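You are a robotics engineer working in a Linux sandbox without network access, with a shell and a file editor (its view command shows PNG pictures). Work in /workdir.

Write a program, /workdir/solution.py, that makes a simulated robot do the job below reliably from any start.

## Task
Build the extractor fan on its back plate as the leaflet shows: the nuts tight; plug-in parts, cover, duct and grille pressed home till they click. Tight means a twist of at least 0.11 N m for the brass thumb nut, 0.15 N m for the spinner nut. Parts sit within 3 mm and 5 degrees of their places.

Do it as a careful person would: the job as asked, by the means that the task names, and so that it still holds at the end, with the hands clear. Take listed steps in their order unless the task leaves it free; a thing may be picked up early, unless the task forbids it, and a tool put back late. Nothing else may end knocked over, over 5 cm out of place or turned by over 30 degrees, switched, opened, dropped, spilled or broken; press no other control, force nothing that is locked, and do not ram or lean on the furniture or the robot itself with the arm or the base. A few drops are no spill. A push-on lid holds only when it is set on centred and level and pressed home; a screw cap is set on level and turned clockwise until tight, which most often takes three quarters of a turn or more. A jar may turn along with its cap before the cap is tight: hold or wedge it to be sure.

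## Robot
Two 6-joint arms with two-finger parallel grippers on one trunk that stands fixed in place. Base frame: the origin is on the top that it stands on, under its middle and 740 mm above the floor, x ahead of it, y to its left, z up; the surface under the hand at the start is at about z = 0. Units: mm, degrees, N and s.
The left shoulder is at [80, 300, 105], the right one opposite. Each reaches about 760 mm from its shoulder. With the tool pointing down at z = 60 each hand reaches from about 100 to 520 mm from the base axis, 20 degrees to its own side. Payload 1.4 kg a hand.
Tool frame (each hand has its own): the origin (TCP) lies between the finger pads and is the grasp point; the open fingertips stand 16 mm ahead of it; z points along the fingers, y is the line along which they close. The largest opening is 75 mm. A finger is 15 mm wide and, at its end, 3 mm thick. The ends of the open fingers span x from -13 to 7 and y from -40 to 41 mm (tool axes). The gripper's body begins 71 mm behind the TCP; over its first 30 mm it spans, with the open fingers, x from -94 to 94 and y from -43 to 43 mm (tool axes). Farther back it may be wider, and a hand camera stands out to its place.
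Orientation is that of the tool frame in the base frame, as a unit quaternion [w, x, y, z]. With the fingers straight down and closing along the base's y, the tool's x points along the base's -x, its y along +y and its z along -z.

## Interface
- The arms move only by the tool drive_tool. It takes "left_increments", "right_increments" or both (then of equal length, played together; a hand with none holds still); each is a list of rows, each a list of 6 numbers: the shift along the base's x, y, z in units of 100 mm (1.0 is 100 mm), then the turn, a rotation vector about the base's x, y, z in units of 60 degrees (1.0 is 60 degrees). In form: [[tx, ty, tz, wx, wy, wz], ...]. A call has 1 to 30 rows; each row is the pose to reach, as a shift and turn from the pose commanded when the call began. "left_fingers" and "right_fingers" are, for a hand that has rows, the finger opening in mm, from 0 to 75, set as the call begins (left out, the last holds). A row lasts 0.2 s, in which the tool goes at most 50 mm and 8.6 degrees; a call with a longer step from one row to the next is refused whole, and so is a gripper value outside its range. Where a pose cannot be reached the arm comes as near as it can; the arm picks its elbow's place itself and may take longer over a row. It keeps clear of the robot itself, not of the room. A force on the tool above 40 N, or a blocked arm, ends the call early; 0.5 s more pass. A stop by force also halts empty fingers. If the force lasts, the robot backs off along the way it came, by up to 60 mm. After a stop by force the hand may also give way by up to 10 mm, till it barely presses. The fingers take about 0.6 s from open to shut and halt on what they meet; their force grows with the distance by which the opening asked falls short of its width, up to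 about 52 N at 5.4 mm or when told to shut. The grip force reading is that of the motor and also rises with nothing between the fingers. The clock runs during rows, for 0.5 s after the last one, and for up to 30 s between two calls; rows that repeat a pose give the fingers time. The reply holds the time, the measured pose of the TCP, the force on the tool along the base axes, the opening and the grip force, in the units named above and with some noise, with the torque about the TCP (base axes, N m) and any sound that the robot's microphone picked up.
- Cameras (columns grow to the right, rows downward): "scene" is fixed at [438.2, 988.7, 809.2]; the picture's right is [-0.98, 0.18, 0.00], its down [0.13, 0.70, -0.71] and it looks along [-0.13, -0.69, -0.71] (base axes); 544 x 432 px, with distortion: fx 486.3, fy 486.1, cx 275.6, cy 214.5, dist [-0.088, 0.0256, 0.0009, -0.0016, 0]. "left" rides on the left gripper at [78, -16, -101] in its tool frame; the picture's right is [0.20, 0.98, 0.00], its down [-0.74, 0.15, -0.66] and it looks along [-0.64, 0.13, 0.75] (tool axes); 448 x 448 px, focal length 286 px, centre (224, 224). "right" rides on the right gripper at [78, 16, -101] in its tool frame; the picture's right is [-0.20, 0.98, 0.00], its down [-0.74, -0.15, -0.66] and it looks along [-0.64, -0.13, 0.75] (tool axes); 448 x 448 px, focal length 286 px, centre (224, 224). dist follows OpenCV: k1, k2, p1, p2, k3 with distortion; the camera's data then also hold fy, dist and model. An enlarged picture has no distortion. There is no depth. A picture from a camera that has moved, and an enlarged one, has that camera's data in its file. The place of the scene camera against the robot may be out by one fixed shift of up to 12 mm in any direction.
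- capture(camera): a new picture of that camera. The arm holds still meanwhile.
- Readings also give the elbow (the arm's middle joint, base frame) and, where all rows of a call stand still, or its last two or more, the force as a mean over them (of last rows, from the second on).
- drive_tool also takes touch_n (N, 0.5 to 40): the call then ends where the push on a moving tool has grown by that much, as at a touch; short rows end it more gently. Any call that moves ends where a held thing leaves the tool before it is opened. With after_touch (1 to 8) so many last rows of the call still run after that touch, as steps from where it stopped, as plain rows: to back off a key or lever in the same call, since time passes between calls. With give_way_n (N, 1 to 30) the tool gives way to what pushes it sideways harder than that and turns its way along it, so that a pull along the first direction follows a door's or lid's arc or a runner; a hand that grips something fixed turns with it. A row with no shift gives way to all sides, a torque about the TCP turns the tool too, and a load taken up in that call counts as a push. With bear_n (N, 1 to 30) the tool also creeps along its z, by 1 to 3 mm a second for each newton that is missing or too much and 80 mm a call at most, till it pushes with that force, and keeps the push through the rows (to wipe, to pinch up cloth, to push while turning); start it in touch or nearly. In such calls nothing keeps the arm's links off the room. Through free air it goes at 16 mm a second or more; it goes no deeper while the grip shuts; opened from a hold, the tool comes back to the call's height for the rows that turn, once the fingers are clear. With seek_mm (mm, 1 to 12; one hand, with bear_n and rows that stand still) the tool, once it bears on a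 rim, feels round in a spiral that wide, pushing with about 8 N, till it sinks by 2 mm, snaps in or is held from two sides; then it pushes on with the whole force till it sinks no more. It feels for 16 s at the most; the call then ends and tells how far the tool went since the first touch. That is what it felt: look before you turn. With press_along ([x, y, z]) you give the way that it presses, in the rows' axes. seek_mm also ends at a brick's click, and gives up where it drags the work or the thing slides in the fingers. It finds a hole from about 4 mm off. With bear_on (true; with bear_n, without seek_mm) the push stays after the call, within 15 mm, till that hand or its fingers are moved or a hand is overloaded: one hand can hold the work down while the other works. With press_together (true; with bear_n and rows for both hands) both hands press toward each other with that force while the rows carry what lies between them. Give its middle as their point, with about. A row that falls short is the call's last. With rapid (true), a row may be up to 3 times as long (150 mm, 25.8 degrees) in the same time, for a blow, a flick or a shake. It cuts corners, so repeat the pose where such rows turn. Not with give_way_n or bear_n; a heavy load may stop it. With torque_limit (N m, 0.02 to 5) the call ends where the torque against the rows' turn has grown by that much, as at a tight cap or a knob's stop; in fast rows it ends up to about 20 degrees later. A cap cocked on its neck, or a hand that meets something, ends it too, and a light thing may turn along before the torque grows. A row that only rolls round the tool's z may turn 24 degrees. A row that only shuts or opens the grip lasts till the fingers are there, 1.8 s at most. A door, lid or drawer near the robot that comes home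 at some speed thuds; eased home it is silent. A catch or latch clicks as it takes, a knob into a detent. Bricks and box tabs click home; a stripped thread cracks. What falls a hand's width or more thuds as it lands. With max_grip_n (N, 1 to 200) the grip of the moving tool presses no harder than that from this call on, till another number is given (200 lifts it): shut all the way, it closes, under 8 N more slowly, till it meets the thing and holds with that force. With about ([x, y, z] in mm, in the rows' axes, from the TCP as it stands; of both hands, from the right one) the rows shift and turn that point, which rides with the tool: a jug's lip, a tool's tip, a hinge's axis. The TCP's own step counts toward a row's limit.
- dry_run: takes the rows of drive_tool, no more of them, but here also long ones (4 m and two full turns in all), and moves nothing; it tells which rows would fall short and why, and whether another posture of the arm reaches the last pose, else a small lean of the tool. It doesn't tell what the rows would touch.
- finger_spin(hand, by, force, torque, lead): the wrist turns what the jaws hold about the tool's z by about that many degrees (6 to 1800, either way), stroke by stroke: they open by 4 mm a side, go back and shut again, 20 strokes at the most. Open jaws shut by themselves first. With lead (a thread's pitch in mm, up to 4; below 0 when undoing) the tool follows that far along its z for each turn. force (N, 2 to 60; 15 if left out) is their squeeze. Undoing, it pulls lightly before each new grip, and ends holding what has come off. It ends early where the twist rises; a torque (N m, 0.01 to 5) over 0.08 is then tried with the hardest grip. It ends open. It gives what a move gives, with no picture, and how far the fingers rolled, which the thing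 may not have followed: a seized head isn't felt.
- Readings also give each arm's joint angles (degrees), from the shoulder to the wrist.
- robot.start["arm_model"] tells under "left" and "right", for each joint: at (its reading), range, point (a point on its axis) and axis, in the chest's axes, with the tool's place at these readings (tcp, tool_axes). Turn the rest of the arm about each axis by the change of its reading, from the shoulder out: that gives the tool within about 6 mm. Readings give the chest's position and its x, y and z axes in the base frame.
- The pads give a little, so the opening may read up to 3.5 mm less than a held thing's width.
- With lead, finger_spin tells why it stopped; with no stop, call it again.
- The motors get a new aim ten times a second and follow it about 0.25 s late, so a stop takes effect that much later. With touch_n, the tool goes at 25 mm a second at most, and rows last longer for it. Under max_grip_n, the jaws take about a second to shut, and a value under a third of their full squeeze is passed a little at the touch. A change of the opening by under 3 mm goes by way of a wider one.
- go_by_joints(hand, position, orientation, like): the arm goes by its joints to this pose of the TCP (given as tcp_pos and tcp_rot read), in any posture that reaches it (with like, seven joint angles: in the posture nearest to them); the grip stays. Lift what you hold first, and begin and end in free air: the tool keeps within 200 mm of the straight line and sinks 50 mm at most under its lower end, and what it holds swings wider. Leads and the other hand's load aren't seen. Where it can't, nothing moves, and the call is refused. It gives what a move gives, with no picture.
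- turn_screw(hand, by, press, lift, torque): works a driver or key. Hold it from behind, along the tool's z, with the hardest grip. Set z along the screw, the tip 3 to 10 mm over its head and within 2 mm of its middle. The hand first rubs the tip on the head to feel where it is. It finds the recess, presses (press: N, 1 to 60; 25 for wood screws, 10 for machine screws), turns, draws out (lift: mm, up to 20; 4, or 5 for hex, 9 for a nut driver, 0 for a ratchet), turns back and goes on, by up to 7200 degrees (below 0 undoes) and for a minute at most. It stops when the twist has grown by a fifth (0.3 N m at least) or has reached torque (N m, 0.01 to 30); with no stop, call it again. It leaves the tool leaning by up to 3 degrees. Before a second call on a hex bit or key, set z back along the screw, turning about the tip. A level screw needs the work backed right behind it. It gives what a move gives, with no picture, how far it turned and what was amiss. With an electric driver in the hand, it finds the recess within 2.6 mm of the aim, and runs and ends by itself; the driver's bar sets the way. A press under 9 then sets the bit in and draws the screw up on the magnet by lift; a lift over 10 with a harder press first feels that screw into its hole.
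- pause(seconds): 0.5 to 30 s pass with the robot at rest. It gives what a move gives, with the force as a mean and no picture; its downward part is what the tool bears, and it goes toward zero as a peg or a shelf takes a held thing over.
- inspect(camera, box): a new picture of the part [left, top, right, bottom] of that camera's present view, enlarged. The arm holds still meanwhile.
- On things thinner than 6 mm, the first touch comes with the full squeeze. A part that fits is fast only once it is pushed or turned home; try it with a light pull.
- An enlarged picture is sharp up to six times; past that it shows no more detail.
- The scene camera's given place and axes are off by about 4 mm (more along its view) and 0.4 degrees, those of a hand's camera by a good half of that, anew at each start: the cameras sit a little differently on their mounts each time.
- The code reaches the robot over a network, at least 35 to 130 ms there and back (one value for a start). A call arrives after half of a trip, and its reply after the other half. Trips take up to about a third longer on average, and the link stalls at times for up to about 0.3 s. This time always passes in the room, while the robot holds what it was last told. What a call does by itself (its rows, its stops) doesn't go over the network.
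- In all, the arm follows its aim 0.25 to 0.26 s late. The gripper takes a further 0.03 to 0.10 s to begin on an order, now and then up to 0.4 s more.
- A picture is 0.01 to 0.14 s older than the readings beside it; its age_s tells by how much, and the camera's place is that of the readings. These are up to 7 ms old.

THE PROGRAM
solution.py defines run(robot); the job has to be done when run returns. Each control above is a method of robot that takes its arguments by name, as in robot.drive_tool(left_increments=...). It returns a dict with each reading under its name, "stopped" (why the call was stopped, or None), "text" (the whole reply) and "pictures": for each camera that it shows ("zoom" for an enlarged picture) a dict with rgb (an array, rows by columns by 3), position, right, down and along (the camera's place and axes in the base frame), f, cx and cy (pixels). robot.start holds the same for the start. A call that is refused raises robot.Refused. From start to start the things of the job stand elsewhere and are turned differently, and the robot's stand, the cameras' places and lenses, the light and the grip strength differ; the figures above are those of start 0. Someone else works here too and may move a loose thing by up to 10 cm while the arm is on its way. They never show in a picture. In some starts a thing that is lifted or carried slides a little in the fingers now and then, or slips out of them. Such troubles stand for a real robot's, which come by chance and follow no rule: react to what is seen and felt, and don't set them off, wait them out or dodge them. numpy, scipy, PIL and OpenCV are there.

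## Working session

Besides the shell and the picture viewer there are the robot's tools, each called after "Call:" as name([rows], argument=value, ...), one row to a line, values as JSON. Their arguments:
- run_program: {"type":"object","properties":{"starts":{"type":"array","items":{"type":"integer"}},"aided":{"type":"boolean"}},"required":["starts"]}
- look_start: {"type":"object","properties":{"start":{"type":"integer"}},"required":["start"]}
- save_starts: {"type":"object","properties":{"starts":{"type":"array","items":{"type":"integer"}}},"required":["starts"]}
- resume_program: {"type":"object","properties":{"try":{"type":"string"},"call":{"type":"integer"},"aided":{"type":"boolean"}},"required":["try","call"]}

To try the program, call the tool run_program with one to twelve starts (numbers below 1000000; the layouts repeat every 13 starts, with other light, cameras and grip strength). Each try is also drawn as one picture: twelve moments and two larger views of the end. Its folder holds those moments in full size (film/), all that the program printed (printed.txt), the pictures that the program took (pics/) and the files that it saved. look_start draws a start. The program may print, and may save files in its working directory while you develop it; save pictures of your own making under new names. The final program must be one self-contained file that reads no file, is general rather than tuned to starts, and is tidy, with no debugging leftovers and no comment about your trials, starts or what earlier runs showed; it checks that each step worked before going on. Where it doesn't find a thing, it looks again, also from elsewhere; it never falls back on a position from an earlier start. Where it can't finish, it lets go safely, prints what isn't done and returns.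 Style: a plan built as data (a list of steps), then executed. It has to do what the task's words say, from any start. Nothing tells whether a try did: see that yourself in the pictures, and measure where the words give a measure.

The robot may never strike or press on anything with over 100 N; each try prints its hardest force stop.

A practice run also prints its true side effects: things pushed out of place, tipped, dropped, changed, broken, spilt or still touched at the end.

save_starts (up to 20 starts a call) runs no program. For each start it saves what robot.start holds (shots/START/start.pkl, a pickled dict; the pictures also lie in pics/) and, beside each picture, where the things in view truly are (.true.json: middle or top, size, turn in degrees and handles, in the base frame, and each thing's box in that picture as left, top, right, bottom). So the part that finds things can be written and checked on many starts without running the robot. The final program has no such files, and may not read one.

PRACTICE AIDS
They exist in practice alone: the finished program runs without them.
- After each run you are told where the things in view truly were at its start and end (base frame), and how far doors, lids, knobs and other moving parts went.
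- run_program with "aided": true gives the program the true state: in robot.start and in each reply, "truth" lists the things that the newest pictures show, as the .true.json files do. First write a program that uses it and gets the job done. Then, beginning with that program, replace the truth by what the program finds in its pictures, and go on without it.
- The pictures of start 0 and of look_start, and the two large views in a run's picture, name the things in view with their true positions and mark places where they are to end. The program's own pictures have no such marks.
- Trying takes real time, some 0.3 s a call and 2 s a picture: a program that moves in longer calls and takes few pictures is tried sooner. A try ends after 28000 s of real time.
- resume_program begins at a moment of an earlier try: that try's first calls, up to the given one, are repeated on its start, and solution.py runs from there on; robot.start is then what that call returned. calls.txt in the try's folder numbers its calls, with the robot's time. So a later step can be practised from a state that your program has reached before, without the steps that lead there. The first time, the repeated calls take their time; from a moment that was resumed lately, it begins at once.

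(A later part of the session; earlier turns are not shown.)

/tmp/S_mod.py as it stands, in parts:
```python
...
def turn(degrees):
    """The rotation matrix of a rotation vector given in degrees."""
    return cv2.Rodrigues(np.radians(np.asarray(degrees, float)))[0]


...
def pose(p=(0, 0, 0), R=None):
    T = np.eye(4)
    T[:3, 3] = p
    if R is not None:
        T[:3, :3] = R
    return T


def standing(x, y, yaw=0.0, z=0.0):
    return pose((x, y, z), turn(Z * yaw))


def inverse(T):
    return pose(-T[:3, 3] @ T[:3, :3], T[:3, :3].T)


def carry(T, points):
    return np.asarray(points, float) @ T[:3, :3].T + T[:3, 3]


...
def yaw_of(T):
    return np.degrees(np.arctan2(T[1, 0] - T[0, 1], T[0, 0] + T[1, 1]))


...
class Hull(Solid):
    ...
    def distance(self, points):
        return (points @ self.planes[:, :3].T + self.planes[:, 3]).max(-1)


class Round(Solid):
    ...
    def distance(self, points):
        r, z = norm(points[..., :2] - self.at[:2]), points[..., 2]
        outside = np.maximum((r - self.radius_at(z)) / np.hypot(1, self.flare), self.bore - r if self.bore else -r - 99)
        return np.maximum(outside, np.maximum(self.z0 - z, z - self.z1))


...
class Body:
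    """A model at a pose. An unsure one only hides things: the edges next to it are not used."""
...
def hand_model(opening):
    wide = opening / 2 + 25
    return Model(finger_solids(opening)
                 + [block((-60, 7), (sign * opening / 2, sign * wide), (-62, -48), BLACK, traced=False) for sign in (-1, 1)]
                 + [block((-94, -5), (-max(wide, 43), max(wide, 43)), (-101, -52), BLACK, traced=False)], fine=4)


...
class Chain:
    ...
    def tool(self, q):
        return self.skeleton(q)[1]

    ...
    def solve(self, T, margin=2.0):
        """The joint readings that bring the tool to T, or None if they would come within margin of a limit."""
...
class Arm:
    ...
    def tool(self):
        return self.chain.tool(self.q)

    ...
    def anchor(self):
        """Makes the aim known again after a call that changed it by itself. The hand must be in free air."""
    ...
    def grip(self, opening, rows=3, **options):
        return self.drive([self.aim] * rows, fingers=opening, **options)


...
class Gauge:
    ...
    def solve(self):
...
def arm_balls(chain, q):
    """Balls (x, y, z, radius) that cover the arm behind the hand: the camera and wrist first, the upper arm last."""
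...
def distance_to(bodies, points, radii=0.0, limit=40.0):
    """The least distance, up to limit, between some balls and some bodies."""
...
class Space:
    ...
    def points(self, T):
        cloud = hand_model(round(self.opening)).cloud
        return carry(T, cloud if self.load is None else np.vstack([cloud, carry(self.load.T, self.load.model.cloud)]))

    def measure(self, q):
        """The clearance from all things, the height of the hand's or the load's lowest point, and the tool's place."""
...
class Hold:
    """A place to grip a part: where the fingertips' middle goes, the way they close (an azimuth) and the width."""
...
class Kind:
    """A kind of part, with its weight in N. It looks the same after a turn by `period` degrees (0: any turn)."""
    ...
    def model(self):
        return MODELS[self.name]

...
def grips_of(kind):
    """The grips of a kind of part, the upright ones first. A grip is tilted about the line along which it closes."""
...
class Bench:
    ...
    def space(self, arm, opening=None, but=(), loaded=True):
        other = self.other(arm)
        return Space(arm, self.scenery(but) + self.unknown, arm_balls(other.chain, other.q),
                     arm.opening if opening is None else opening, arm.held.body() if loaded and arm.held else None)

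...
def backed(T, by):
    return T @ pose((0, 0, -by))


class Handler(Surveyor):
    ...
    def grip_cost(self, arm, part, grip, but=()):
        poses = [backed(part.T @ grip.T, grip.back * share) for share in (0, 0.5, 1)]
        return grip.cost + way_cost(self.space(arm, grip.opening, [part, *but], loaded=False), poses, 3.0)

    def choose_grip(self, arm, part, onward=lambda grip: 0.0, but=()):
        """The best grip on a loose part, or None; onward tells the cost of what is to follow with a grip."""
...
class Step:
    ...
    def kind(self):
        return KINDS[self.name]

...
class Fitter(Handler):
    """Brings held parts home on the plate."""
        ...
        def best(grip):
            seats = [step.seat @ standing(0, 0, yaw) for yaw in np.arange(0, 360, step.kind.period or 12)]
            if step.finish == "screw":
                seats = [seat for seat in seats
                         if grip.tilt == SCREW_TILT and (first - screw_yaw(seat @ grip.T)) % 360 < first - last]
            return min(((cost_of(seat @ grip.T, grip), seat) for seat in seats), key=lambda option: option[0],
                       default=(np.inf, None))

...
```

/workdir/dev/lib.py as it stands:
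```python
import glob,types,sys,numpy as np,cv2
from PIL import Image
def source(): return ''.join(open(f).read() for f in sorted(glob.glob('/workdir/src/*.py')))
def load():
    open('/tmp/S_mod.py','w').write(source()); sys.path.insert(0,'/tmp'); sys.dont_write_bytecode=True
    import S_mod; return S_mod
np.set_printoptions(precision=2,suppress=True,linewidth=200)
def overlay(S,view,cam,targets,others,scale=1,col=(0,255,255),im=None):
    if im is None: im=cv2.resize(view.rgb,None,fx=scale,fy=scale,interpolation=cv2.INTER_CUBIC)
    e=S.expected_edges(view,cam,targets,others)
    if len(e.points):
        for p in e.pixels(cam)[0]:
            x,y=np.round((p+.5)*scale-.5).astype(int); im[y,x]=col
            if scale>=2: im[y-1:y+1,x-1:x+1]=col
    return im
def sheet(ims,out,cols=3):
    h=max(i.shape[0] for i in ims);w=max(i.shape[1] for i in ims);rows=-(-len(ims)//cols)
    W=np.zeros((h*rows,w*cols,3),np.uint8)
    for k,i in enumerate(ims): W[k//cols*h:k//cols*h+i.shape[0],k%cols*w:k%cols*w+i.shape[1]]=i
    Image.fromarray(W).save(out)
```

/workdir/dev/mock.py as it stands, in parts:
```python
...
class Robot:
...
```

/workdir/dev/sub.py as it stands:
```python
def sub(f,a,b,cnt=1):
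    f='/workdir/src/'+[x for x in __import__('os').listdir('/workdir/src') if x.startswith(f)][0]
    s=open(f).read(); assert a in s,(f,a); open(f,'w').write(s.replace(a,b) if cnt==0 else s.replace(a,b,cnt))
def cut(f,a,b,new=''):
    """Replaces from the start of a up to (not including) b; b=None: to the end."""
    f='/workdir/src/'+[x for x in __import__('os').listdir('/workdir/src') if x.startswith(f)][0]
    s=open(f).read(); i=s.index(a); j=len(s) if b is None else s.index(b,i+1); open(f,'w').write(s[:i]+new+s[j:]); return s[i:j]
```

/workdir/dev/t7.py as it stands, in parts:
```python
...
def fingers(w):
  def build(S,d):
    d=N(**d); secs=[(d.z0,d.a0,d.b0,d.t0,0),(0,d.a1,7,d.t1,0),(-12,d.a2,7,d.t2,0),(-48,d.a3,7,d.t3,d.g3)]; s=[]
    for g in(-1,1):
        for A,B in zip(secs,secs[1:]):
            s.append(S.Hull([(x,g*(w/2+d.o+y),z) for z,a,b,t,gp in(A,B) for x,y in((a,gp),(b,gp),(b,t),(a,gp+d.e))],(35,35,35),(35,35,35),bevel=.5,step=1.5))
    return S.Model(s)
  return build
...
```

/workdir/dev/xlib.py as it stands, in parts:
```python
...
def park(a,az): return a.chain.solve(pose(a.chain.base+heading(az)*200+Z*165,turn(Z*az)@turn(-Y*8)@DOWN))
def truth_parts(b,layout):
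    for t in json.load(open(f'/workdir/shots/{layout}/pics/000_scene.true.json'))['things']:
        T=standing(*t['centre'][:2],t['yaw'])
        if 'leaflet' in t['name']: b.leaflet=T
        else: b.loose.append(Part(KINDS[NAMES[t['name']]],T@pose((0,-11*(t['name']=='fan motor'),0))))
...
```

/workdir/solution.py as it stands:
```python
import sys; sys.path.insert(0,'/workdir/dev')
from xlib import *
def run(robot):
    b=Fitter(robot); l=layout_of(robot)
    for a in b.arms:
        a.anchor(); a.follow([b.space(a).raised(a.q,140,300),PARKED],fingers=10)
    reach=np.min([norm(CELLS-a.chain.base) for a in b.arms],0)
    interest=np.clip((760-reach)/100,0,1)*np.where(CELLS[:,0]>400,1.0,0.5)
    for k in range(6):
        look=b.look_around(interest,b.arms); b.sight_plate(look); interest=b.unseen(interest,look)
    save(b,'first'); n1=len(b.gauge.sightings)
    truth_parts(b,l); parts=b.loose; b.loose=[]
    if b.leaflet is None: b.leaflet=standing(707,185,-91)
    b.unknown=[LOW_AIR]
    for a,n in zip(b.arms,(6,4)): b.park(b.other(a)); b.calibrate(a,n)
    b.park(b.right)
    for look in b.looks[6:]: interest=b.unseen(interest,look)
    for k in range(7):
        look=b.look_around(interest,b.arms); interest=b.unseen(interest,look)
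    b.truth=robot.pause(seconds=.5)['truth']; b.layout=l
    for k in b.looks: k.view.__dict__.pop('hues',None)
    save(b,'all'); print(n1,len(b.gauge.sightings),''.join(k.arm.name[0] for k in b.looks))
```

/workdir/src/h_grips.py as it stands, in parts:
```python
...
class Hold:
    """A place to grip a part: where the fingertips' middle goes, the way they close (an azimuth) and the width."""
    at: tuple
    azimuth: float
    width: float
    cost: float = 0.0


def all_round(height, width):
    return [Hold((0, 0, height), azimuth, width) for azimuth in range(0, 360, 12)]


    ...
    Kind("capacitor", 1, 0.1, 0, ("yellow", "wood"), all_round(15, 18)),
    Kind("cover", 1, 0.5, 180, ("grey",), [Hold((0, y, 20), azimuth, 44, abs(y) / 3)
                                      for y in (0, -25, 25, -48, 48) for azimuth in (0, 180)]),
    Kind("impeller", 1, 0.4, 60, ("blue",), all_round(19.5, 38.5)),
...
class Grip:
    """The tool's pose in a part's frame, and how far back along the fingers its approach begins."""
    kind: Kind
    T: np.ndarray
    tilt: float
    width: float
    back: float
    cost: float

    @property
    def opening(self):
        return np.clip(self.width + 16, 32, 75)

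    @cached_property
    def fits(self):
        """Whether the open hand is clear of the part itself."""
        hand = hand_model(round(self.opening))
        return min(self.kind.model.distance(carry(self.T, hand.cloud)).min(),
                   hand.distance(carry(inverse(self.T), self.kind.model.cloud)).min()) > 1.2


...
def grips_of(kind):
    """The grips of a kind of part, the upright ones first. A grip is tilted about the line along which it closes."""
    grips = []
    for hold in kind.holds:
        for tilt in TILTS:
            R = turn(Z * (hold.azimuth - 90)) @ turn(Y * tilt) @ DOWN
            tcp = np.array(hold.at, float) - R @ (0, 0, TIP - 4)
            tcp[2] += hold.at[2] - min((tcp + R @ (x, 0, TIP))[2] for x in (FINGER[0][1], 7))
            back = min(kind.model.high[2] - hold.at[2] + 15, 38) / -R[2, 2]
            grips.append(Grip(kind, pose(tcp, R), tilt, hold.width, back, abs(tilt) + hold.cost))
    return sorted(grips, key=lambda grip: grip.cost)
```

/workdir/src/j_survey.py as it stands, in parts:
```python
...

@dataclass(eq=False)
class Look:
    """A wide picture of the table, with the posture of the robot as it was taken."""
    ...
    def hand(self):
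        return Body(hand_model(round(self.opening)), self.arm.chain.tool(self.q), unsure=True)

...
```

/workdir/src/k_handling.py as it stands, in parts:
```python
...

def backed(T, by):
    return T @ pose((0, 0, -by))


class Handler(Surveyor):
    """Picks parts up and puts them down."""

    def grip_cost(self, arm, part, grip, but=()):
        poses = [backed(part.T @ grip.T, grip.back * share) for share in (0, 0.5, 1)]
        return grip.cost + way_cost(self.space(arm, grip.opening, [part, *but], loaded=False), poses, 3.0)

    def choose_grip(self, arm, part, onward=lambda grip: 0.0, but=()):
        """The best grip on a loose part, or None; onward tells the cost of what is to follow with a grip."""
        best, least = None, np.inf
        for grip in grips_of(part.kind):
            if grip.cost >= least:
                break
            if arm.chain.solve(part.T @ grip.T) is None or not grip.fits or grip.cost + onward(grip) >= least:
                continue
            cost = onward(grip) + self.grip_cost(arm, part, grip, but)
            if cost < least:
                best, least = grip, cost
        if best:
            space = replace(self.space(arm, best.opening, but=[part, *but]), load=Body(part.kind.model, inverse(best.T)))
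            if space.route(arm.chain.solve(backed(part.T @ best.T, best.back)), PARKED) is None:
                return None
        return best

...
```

```bash
cd /workdir; cat dev/plan_test.py; for d in runs/031*; do echo $d; tail -n 30 $d/printed.txt | cut -c1-200; done
```

```text
"""Runs the whole plan on the mock robot with true places in lieu of vision."""
from xlib import *
import mock,time,traceback
Bench.debug=lambda *a:None; Bench.debug_stroke=lambda *a:None; Arm.pulse=lambda s,step:s.drive([s.q+step+FRICTION*np.sign(step)])
Handler.measure_loose=lambda s,arm,part,span:(part.T,Fit(np.eye(4),1,99,np.ones(6)))
Fitter.sight=lambda s,step,seat:seat
_pd=Handler.put_down
def pd(s,arm,suits):
    k,g=arm.held.kind.name,arm.hold; p=_pd(s,arm,suits); print(' [%s %s t%d]'%(arm.name[0],k,g.tilt),end=''); return p
Handler.put_down=pd
_route=Space.route
def route(s,a,c):
    p=_route(s,a,c)
    if p is None:
        print('\n  route',a.round(),c.round(),[np.hstack(s.measure(q)).round() for q in(a,c)]); r=s.arm.robot; s.arm.robot=None; rep=s.arm.reply; s.arm.reply=None; pickle.dump((s,a,c),open('/tmp/route%d.pkl'%n,'wb')); s.arm.robot=r; s.arm.reply=rep
    return p
Space.route=route
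plates=json.load(open('plates.json')); os.chdir('/tmp')
for n in map(int,sys.argv[1:]):
    r=mock.Robot(n,plates[str(n%13)]); b=Fitter(r); truth_parts(b,n%13); b.plate=standing(*plates[str(n%13)]); t=time.time()
    for a in b.arms: a.chain=r.ch[a.name]
    print('\n==',n,end='')
    for a in b.arms: a.anchor(); a.grip(20); b.park(a)
    for st in PLAN:
        try:
            if not any(p.kind is st.kind for p in b.loose): b.fitted.append(Part(st.kind,st.seat)); continue
            seat=b.fetch(st,nearest(b,st)); print(' %s t%d'%(st.name,b.left.hold.tilt),end='')
            S1=b.enter(st,seat)
            if st.finish=='screw':
                a=b.left; f,l=b.stroke_range(S1,a.hold); print(' arc',f-l,end='')
            b.bear_down(S1,0,1); b.let_go(b.left,b.left.hold.width+8); b.fitted.append(Part(st.kind,seat))
        except Exception as e:
            print('\n  !!',st.name,repr(e),traceback.extract_tb(e.__traceback__)[1:][-3:] and [f.name for f in traceback.extract_tb(e.__traceback__)[1:]])
            if not any(a.held for a in b.arms): b.loose.remove(nearest(b,st))
            for a in b.arms: a.held=None
            b.fitted.append(Part(st.kind,st.seat))
    print(' | sim %.0f real %.0f'%(r.t,time.time()-t),end='')
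runs/031_start0
  trouble the grille is not where it was
  8 held grille w 32.3 m 0.79 713 moved [ 0.   0.5 -0.7  0.  -0.1  0.3]
grille clock 241.2 tilt -15
saved held14 at clock 241.2
  9  246s m [0.58 0.08] rel [ 1.5 -2.1 17.4] lean [-0.2  0.7] yaw -0.2 F 0.4
 10  249s m [0.55 0.1 ] rel [ 0.3 -0.7 12.7] lean [-0.2  0.6] yaw -0.3 F 0.6
 11  257s m [0.56 0.12] rel [-0.5  1.5 12.1] lean [-0.1 -0.2] yaw -0.2 F 2.4
 12  264s m [0.63 0.13] rel [-1.1  1.  11.9] lean [-0.3 -0.9] yaw -0.1 F 1.7
  f 4 h 10.8 [3.3, 0.1, 15.0] []
  f 8 h 10.3 [-1.2, 0.2, 15.4] []
  f 12 h 9.7 [1.4, -0.1, 20.8] []
  f 16 h 7.9 [-2.1, 1.5, 21.4] []
  f 20 h 4.3 [-0.1, 0.3, 25.8] []
  f 25 h 2.6 [-2.5, 0.1, 27.9] []
 13  279s m [0.64 0.07] rel [-0.7  4.1 11.5] lean [-0.4 -2.3] yaw -0.1 F 6.4
  seek 18s None ['the left tool went since the first touch: [1.2, -0.5, -0.4]'] [3.2, -1.6, 12.0]
 14  298s m [0.58 0.08] rel [ 0.9  7.8 11.5] lean [-2.3 -8. ] yaw -1.3 F 12.0 the left tool went since the first touch: [1.2, -0.5, -0.4]
saved done14 at clock 306.8
[([420.0, 170.0, 125.0], -90.0, 21)]
 15 held timer w 15.2 m 0.99 55 moved [-0.   0.6 -0.8 -0.1 -0.7  0.4]
timer clock 330.0 tilt 0
saved held8 at clock 330.0
 16  336s m [0.23] rel [-0.  -1.6 17.1] lean [-0.3  0.2] yaw 0.7 F 0.4
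 17  339s m [0.14] rel [-0.1 -0.2  9.5] lean [-0.3  0.1] yaw -0.0 F -1.5
 18  349s m [0.37] rel [-1.1 -0.6  9.2] lean [ 0.  -0.6] yaw 0.1 F 0.7
 19  353s m [0.26] rel [-1.4 -1.   5.6] lean [ 0.1 -0.1] yaw 0.1 F 2.5
  seek 18s None ['the left tool went since the first touch: [1.0, 0.6, -0.6]'] [-1.1, 3.0, 10.0]
 20  371s m [0.17] rel [-0.6  0.2  5. ] lean [ 2.7 -2.3] yaw 0.2 F 10.0 the left tool went since the first touch: [1.0, 0.6, -0.6]
saved done8 at clock 380.8
[]
runs/031_start4
[([380.0, 220.0, 64.0], -76.0, 0)]
  7 held grille w 32.4 m 0.80 683 moved [-0.4  0.5 -0.4  0.  -0.4  0.9]
grille clock 196.0 tilt -8
saved held14 at clock 196.0
  8  203s m [0.85 0.02] rel [-1.2 -1.9 16.8] lean [0.5 0.1] yaw 0.0 F 0.6
  9  206s m [0.85 0.06] rel [-0.   0.4 11.9] lean [0.3 0.1] yaw 0.1 F 1.5
 10  210s m [0.87 0.25] rel [ 0.3  0.2 12.8] lean [-1.2 -0.1] yaw 0.1 F -0.5
 11  216s m [0.82 0.39] rel [-1.  -0.2  2.7] lean [0.8 0.2] yaw 0.1 F -1.8
  f 4 h -0.6 [3.2, -1.3, 10.7] ['heard: snap, pop']
 12  221s m [0.83 0.  ] rel [-0.7 -0.1 -0.3] lean [0.8 0.2] yaw 0.2 F 1.4
saved done14 at clock 229.9
[([380.0, 220.0, 116.0], -17.0, 0)]
  trouble the cover is not where it was
 13 held cover w 43.1 m 0.83 126 moved [-0.2 -0.5  0.7  0.4  0.  -0.1]
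  trouble there is no free spot for the cover
Traceback (most recent call last):
  File "solution.py", line 8, in run
    st=PLAN[n]; seat=tfetch(b,st); print(st.name,'clock',L.reply['clock'],'tilt',L.hold.tilt); save(b,f'held{n}')
                     ~~~~~~^^^^^^
  File "/workdir/dev/xlib.py", line 104, in tfetch
    try: return b.fetch(st,nearest(b,st))
                           ~~~~~~~^^^^^^
  File "/workdir/dev/xlib.py", line 74, in nearest
    def nearest(b,st): return min([p for p in b.loose if p.kind is st.kind],key=lambda p:norm(p.T[:2,3]-(300,200)))
                              ~~~^^^^^^^^^^^^^^^^^^^^^^^^^^^^^^^^^^^^^^^^^^^^^^^^^^^^^^^^^^^^^^^^^^^^^^^^^^^^^^^^^^
ValueError: min() iterable argument is empty
runs/031_start6
 13 held capacitor w 16.4 m 0.59 58 moved [-0.1  0.5 -0.6  0.1  0.6 -0.1]
capacitor clock 271.7 tilt -24
saved held9 at clock 271.7
 14  277s m [0.84] rel [ 1.3  1.4 18. ] lean [-0.5  0. ] yaw -0.3 F -0.5
 15  280s m [0.84] rel [ 2.3  0.  10.9] lean [-0.5  0.1] yaw -0.5 F 0.4
 16  288s m [0.85] rel [ 0.4  0.1 12.1] lean [ 0.7 -0. ] yaw -0.5 F -0.3
 17  299s m [0.82] rel [ 1.1 -0.2  5.5] lean [-0.1  0.1] yaw -0.5 F 0.3
  seek 4s stopped in row 2 (left hand): it sank and bears again, or is held from two sides; the commanded pose is now the measured one ['the left tool went since the first touch: [0.4, 0.0, -0.7]', 'h
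 18  303s m [0.8] rel [-1.   0.1 -0.5] lean [-0.5  0. ] yaw -0.5 F 2.2 the left tool went since the first touch: [0.4, 0.0, -0.7] heard: snap stopped in row 2 (left hand): it sank and bears again, or 
saved done9 at clock 313.0
[([420.0, 124.0, 34.0], 163.0, 0)]
  trouble the cover is not where it was
 19 held impeller w 38.7 m 0.91 296 moved [-0.3  0.6  0.6 -0.2  0.3 -0.2]
 20 held cover w 43.7 m 0.46 38 moved [-2.9  0.7  2.   0.4  0.4 -1. ]
  trouble there is no free spot for the cover
Traceback (most recent call last):
  File "solution.py", line 8, in run
    st=PLAN[n]; seat=tfetch(b,st); print(st.name,'clock',L.reply['clock'],'tilt',L.hold.tilt); save(b,f'held{n}')
                     ~~~~~~^^^^^^
  File "/workdir/dev/xlib.py", line 104, in tfetch
    try: return b.fetch(st,nearest(b,st))
                           ~~~~~~~^^^^^^
  File "/workdir/dev/xlib.py", line 74, in nearest
    def nearest(b,st): return min([p for p in b.loose if p.kind is st.kind],key=lambda p:norm(p.T[:2,3]-(300,200)))
                              ~~~^^^^^^^^^^^^^^^^^^^^^^^^^^^^^^^^^^^^^^^^^^^^^^^^^^^^^^^^^^^^^^^^^^^^^^^^^^^^^^^^^^
ValueError: min() iterable argument is empty
runs/031_start9
  3  154s m [0.91] rel [0.3 0.7 7.5] lean [-0.  -0.2] yaw 0.0 F -0.5
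  4  165s m [0.91] rel [ 0.6 -0.5  7.3] lean [-0.1  0. ] yaw 0.1 F 0.6
  5  170s m [0.91] rel [-0.2 -0.   4.7] lean [ 0.2 -0.4] yaw 0.0 F 3.3
  f 4 h -0.6 [0.4, -1.0, 8.6] ['heard: snap']
  6  175s m [0.9] rel [-0.  -0.7 -0.6] lean [-0.  -0.2] yaw 0.0 F -0.7
saved done10 at clock 183.2
[([356.0, 31.0, 39.0], 45.0, 0)]
  7 held duct w 3.4 m 0.89 32 moved [-0.2 -0.  -0.1 -0.   0.   0.1]
  8 held duct w 2.9 m 0.90 87 moved [ 0.5 -0.6 -1.9  1.1 -0.2 -0.4]
duct clock 252.7 tilt -24
saved held13 at clock 252.7
  9  258s m [1.] rel [-2.1 -1.9 89.9] lean [1.5 0.5] yaw -0.6 F -1.4
 10  263s m [0.71] rel [-6.9 -3.8  7.5] lean [1.7 0.5] yaw -0.8 F 1.3
 11  273s m [0.7] rel [ 0.8  0.8 11.2] lean [-0.9  0.6] yaw -0.6 F -1.1
 12  290s m [0.61] rel [-0.6 -0.3  1.7] lean [ 0.7 -0.4] yaw -0.7 F 0.3
  f 4 h -1.1 [4.1, -3.6, 12.6] ['heard: snap']
 13  294s m [0.6] rel [-0.2  0.9 -0.2] lean [ 0.2 -0.4] yaw -0.7 F -1.3
saved done13 at clock 302.9
[([424.0, 99.0, 64.0], -35.0, 0)]
 14 held grille w 32.4 m 0.82 703 moved [ 0.2  0.1 -0.3  0.1 -0.2  0.2]
grille clock 322.5 tilt -15
saved held14 at clock 322.5
 15  328s m [0.73 0.61] rel [-1.3 -0.7 14.3] lean [0.3 0.4] yaw -0.8 F -2.0
 16  331s m [0.74 0.1 ] rel [-1.9  0.5  8.9] lean [0.5 0.3] yaw -0.8 F -2.7
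 17  346s m [0.73 0.73] rel [ 0.5  0.  11.4] lean [-0.  -0.5] yaw -0.7 F 0.0
 18  356s m [0.73 0.06] rel [-0.1 -1.1  4.8] lean [0.8 0.5] yaw -0.7 F 0.3
  f 4 h 0.6 [6.7, -3.3, 9.4] ['heard: snap, pop']
 19  360s m [0.72 0.  ] rel [-0.1  0.3  0.5] lean [0.1 0.1] yaw -0.6 F 2.1
saved done14 at clock 368.4
[([424.0, 99.0, 116.0], -63.0, 0)]
```

```bash
cd /workdir; python - <<'EOF'
import sys; sys.path.insert(0,'dev')
from sub import *
# grips that turn the part as the fingers shut
sub('h','''    """A place to grip a part: where the fingertips' middle goes, the way they close (an azimuth) and the width."""
    at: tuple
    azimuth: float
    width: float
    cost: float = 0.0
''','''    """A place to grip a part: where the fingertips' middle goes, the way they close (an azimuth) and the width.

    Fingers that come askew by some degrees turn the part by so much as they shut.
    """
    at: tuple
    azimuth: float
    width: float
    cost: float = 0.0
    skew: float = 0.0
''')
sub('h','''[Hold((0, y, 20), azimuth, 44, abs(y) / 3)
                                      for y in (0, -25, 25, -48, 48) for azimuth in (0, 180)]),''','''[Hold((0, y, 20), azimuth, 44, abs(y) / 3 + abs(skew), skew) for y, azimuth, skew
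                                           in product((0, -25, 25, -48, 48), (0, 180), (0, -16, 16, -30, 30))]),''')
sub('h','''    back: float
    cost: float

    @property
    def opening(self):
        return np.clip(self.width + 16, 32, 75)
''','''    back: float
    cost: float
    askew: np.ndarray

    @property
    def opening(self):
        return np.clip(self.width + 16 + abs(yaw_of(self.askew)), 32, 75)

    def on(self, T, back=0.0):
        """The pose of the open hand at a part that stands at T, or so far back along the fingers."""
        return backed(T @ self.askew @ self.T, back)
''')
sub('h','''        hand = hand_model(round(self.opening))
        return min(self.kind.model.distance(carry(self.T, hand.cloud)).min(),
                   hand.distance(carry(inverse(self.T), self.kind.model.cloud)).min()) > 1.2
''','''        hand, T = hand_model(round(self.opening)), self.on(np.eye(4))
        return min(self.kind.model.distance(carry(T, hand.cloud)).min(),
                   hand.distance(carry(inverse(T), self.kind.model.cloud)).min()) > 1.2
''')
sub('h','''            grips.append(Grip(kind, pose(tcp, R), tilt, hold.width, back, abs(tilt) + hold.cost))''','''            askew = pose(hold.at, turn(Z * hold.skew)) @ inverse(pose(hold.at))
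            grips.append(Grip(kind, pose(tcp, R), tilt, hold.width, back, abs(tilt) + hold.cost, askew))''')
sub('h','''@dataclass(eq=False)
class Grip:''','''def backed(T, by):
    return T @ pose((0, 0, -by))


@dataclass(eq=False)
class Grip:''')
sub('k','''def backed(T, by):
    return T @ pose((0, 0, -by))


''','')
sub('k','poses = [backed(part.T @ grip.T, grip.back * share) for share in (0, 0.5, 1)]','poses = [grip.on(part.T, grip.back * share) for share in (0, 0.5, 1)]')
sub('k','arm.chain.solve(part.T @ grip.T) is None','arm.chain.solve(grip.on(part.T)) is None')
sub('k','arm.chain.solve(backed(part.T @ best.T, best.back))','arm.chain.solve(grip.on(part.T, best.back))'.replace('grip.on','best.on'))
EOF
cat > dev/g1.py <<'EOF'
from xlib import *
import mock
plates=json.load(open('plates.json'))
r=mock.Robot(1,plates['1']); b=Fitter(r); truth_parts(b,1); b.plate=standing(*plates['1']); b.unknown=[]
for a in b.arms: a.anchor(); a.grip(20); b.park(a)
c=[p for p in b.loose if p.kind.name=='cover'][0]
for a in b.arms:
    t=time.time(); g=b.choose_grip(a,c); print(a.name,g and (g.tilt,yaw_of(g.askew),g.T[:3,3],g.cost,b.grip_cost(a,c,g)),time.time()-t)
    print([(g.tilt,round(yaw_of(g.askew)),round(g.T[1,3]),g.fits,round(b.space(a,g.opening,[c]).measure(a.chain.solve(g.on(c.T)))[0])) for g in grips_of(c.kind) if a.chain.solve(g.on(c.T)) is not None])
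EOF
cd dev; python g1.py
```

```text
left None 0.2887580394744873
[(-62, 0, 36, np.True_, -16), (-56, 16, 10, np.True_, -2), (-62, 16, 11, np.True_, -16), (-62, 0, 59, np.True_, -16), (-56, 16, 35, np.True_, -2), (-50, 16, 57, np.True_, -2), (-56, 30, 10, np.False_, 0), (-62, 16, -14, np.True_, -16), (-62, 16, 36, np.True_, -16), (-56, 16, 58, np.True_, -2), (-50, 30, 34, np.False_, -1), (-44, 30, 56, np.True_, -1), (-62, 30, 11, np.False_, -16), (-62, 16, 59, np.True_, -16), (-56, 30, -15, np.False_, 0), (-56, 30, 35, np.False_, 0), (-50, 30, 57, np.True_, -1), (-62, 30, -14, np.False_, -16), (-62, 30, 36, np.False_, -16), (-56, 30, 58, np.True_, -2), (-62, 30, -37, np.False_, -16), (-62, 30, 59, np.True_, -16)]
right None 0.07361149787902832
[]
```

```bash
cd /workdir/dev; cat >> g1.py <<'EOF'
a=b.left
for g in grips_of(c.kind):
    q=a.chain.solve(g.on(c.T))
    if q is None or g.tilt<-56 or not g.fits: continue
    sp=b.space(a,g.opening,[c]); T=a.chain.tool(q); pts=sp.points(T); balls=arm_balls(a.chain,q)
    d=[(round(distance_to([x],pts),1),round(distance_to([x],balls[:10,:3],balls[:10,3]),1),x.T[:2,3].round()) for x in sp.bodies]
    L=Body(LEAFLET,b.leaflet); k=L.model.distance(carry(inverse(L.T),pts)).argmin()
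    print(g.tilt,round(yaw_of(g.askew)),q.round(),[x for x in d if min(x[:2])<15],pts[k].round(),carry(inverse(T),pts[k]).round(),(balls[:10,2]-balls[:10,3]).min().round())
print(carry(b.leaflet,[(210,-96.5,0),(210,96.5,0)]),carry(c.T,[(22,63,0),(-22,63,0)]))
EOF
python g1.py | tail -9
```

```text
-56 16 [ 21.  60.  48.  21.  60. -23.] [(np.float64(-1.6), np.float64(33.8), array([718., 271.]))] [653.  77.  64.] [  7.  51. -62.] 4.0
-50 16 [ 20.  62.  41.  33.  62. -26.] [(np.float64(-1.7), np.float64(38.2), array([718., 271.]))] [662.  97.  77.] [ -3.  62. -62.] 19.0
-56 16 [ 19.  56.  56.  18.  58. -24.] [(np.float64(-1.7), np.float64(40.0), array([718., 271.]))] [679.  69. 109.] [-54.  63. -52.] 4.0
-44 30 [ 23.  64.  35.  38.  75. -15.] [(np.float64(-0.6), 40.0, array([718., 271.]))] [649.  79.  54.] [  7.  53. -31.] 34.0
-50 30 [ 22.  55.  55.  21.  73. -14.] [(np.float64(-1.1), 40.0, array([718., 271.])), (40.0, np.float64(12.4), array([449.,  61.]))] [651.  78.  58.] [ -2.  53. -33.] 19.0
-56 30 [ 22.  51.  67.   7.  72. -13.] [(np.float64(-1.7), 40.0, array([718., 271.])), (40.0, np.float64(10.5), array([449.,  61.]))] [652.  77.  62.] [-11.  53. -33.] 4.0
[[614.23  64.5    0.  ]
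 [807.11  57.76   0.  ]] [[654.78  37.62   0.  ]
 [612.49  25.5    0.  ]]
```

```bash
cd /workdir/dev; cat > g2.py <<'EOF'
from xlib import *
import mock
plates=json.load(open('plates.json'))
r=mock.Robot(1,plates['1']); b=Fitter(r); truth_parts(b,1); b.plate=standing(*plates['1']); b.unknown=[]
for a in b.arms: a.anchor(); a.grip(20); b.park(a)
c=[p for p in b.loose if p.kind.name=='cover'][0]
S.TILTS=(-38,-44,-47,-50,-53,-56,-59)
k=Kind('cover',1,.5,180,(),[Hold((0,y,z),az,44,0,sk) for y,z,az,sk in product((-48,-36,-24,-12,0,12,24,36,48,56),(28,34),(0,180),(-38,-30,0,16,24,30,38))])
for a in b.arms:
  out=[]
  for g in grips_of(k):
    qs=[a.chain.solve(g.on(c.T,s*g.back),3) for s in (0,.5,1)]
    if any(q is None for q in qs): continue
    hand,T=hand_model(round(g.opening)),g.on(np.eye(4))
    own=min(k.model.distance(carry(T,hand.cloud)).min(),hand.distance(carry(inverse(T),k.model.cloud)).min())
    cl=min(b.space(a,g.opening,[c]).measure(q)[0] for q in qs)
    out.append((round(min(cl,own),1),round(cl,1),round(own,1),g.tilt,round(yaw_of(g.askew)),carry(T,(0,0,12)).round()))
  print(a.name,*sorted(out,key=lambda o:-o[0])[:12],sep='\n')
EOF
python g2.py | sed 's/np.float64//g'
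```

```text
left
((5.1), (8.5), (5.1), -56, 24, array([  0., -12.,  42.]))
((4.1), (5.9), (4.1), -59, 24, array([  0., -24.,  42.]))
((4.1), (5.9), (4.1), -59, 24, array([  0., -12.,  42.]))
((3.3), (3.6), (3.3), -53, 38, array([-0., 36., 42.]))
((3.2), (3.9), (3.2), -50, 38, array([-0., 36., 42.]))
((3.2), (3.2), (3.2), -56, 38, array([ 0., 36., 42.]))
((3.1), (4.0), (3.1), -47, 38, array([ 0., 36., 42.]))
((3.0), (7.1), (3.0), -53, 30, array([ 0.,  0., 42.]))
((3.0), (3.5), (3.0), -53, 30, array([-0., 12., 42.]))
((2.9), (13.4), (2.9), -56, 30, array([  0., -12.,  42.]))
((2.9), (3.2), (2.9), -56, 30, array([-0., 12., 42.]))
((2.9), (2.9), (3.1), -59, 38, array([-0., 36., 42.]))
right
((0.2), (5.9), (0.2), -59, -38, array([  0., -12.,  42.]))
((0.2), (5.9), (0.2), -59, -38, array([ 0.,  0., 42.]))
((0.2), (5.9), (0.2), -59, -38, array([ 0., 36., 42.]))
((0.2), (5.9), (0.2), -59, -38, array([-0., 48., 42.]))
((0.2), (5.9), (0.2), -59, -38, array([-0., 56., 42.]))
((-0.2), (5.9), (-0.2), -59, -38, array([ 0., 12., 42.]))
((-0.2), (5.9), (-0.2), -59, -38, array([-0., 24., 42.]))
((-2.0), (-0.1), (-2.0), -59, -38, array([  0., -24.,  36.]))
((-3.4), (-0.1), (-3.4), -59, -38, array([  0., -12.,  36.]))
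((-3.4), (-0.1), (-3.4), -59, -38, array([ 0.,  0., 36.]))
((-3.4), (-0.1), (-3.4), -59, -38, array([ 0., 12., 36.]))
((-3.4), (-0.1), (-3.4), -59, -38, array([-0., 24., 36.]))
```

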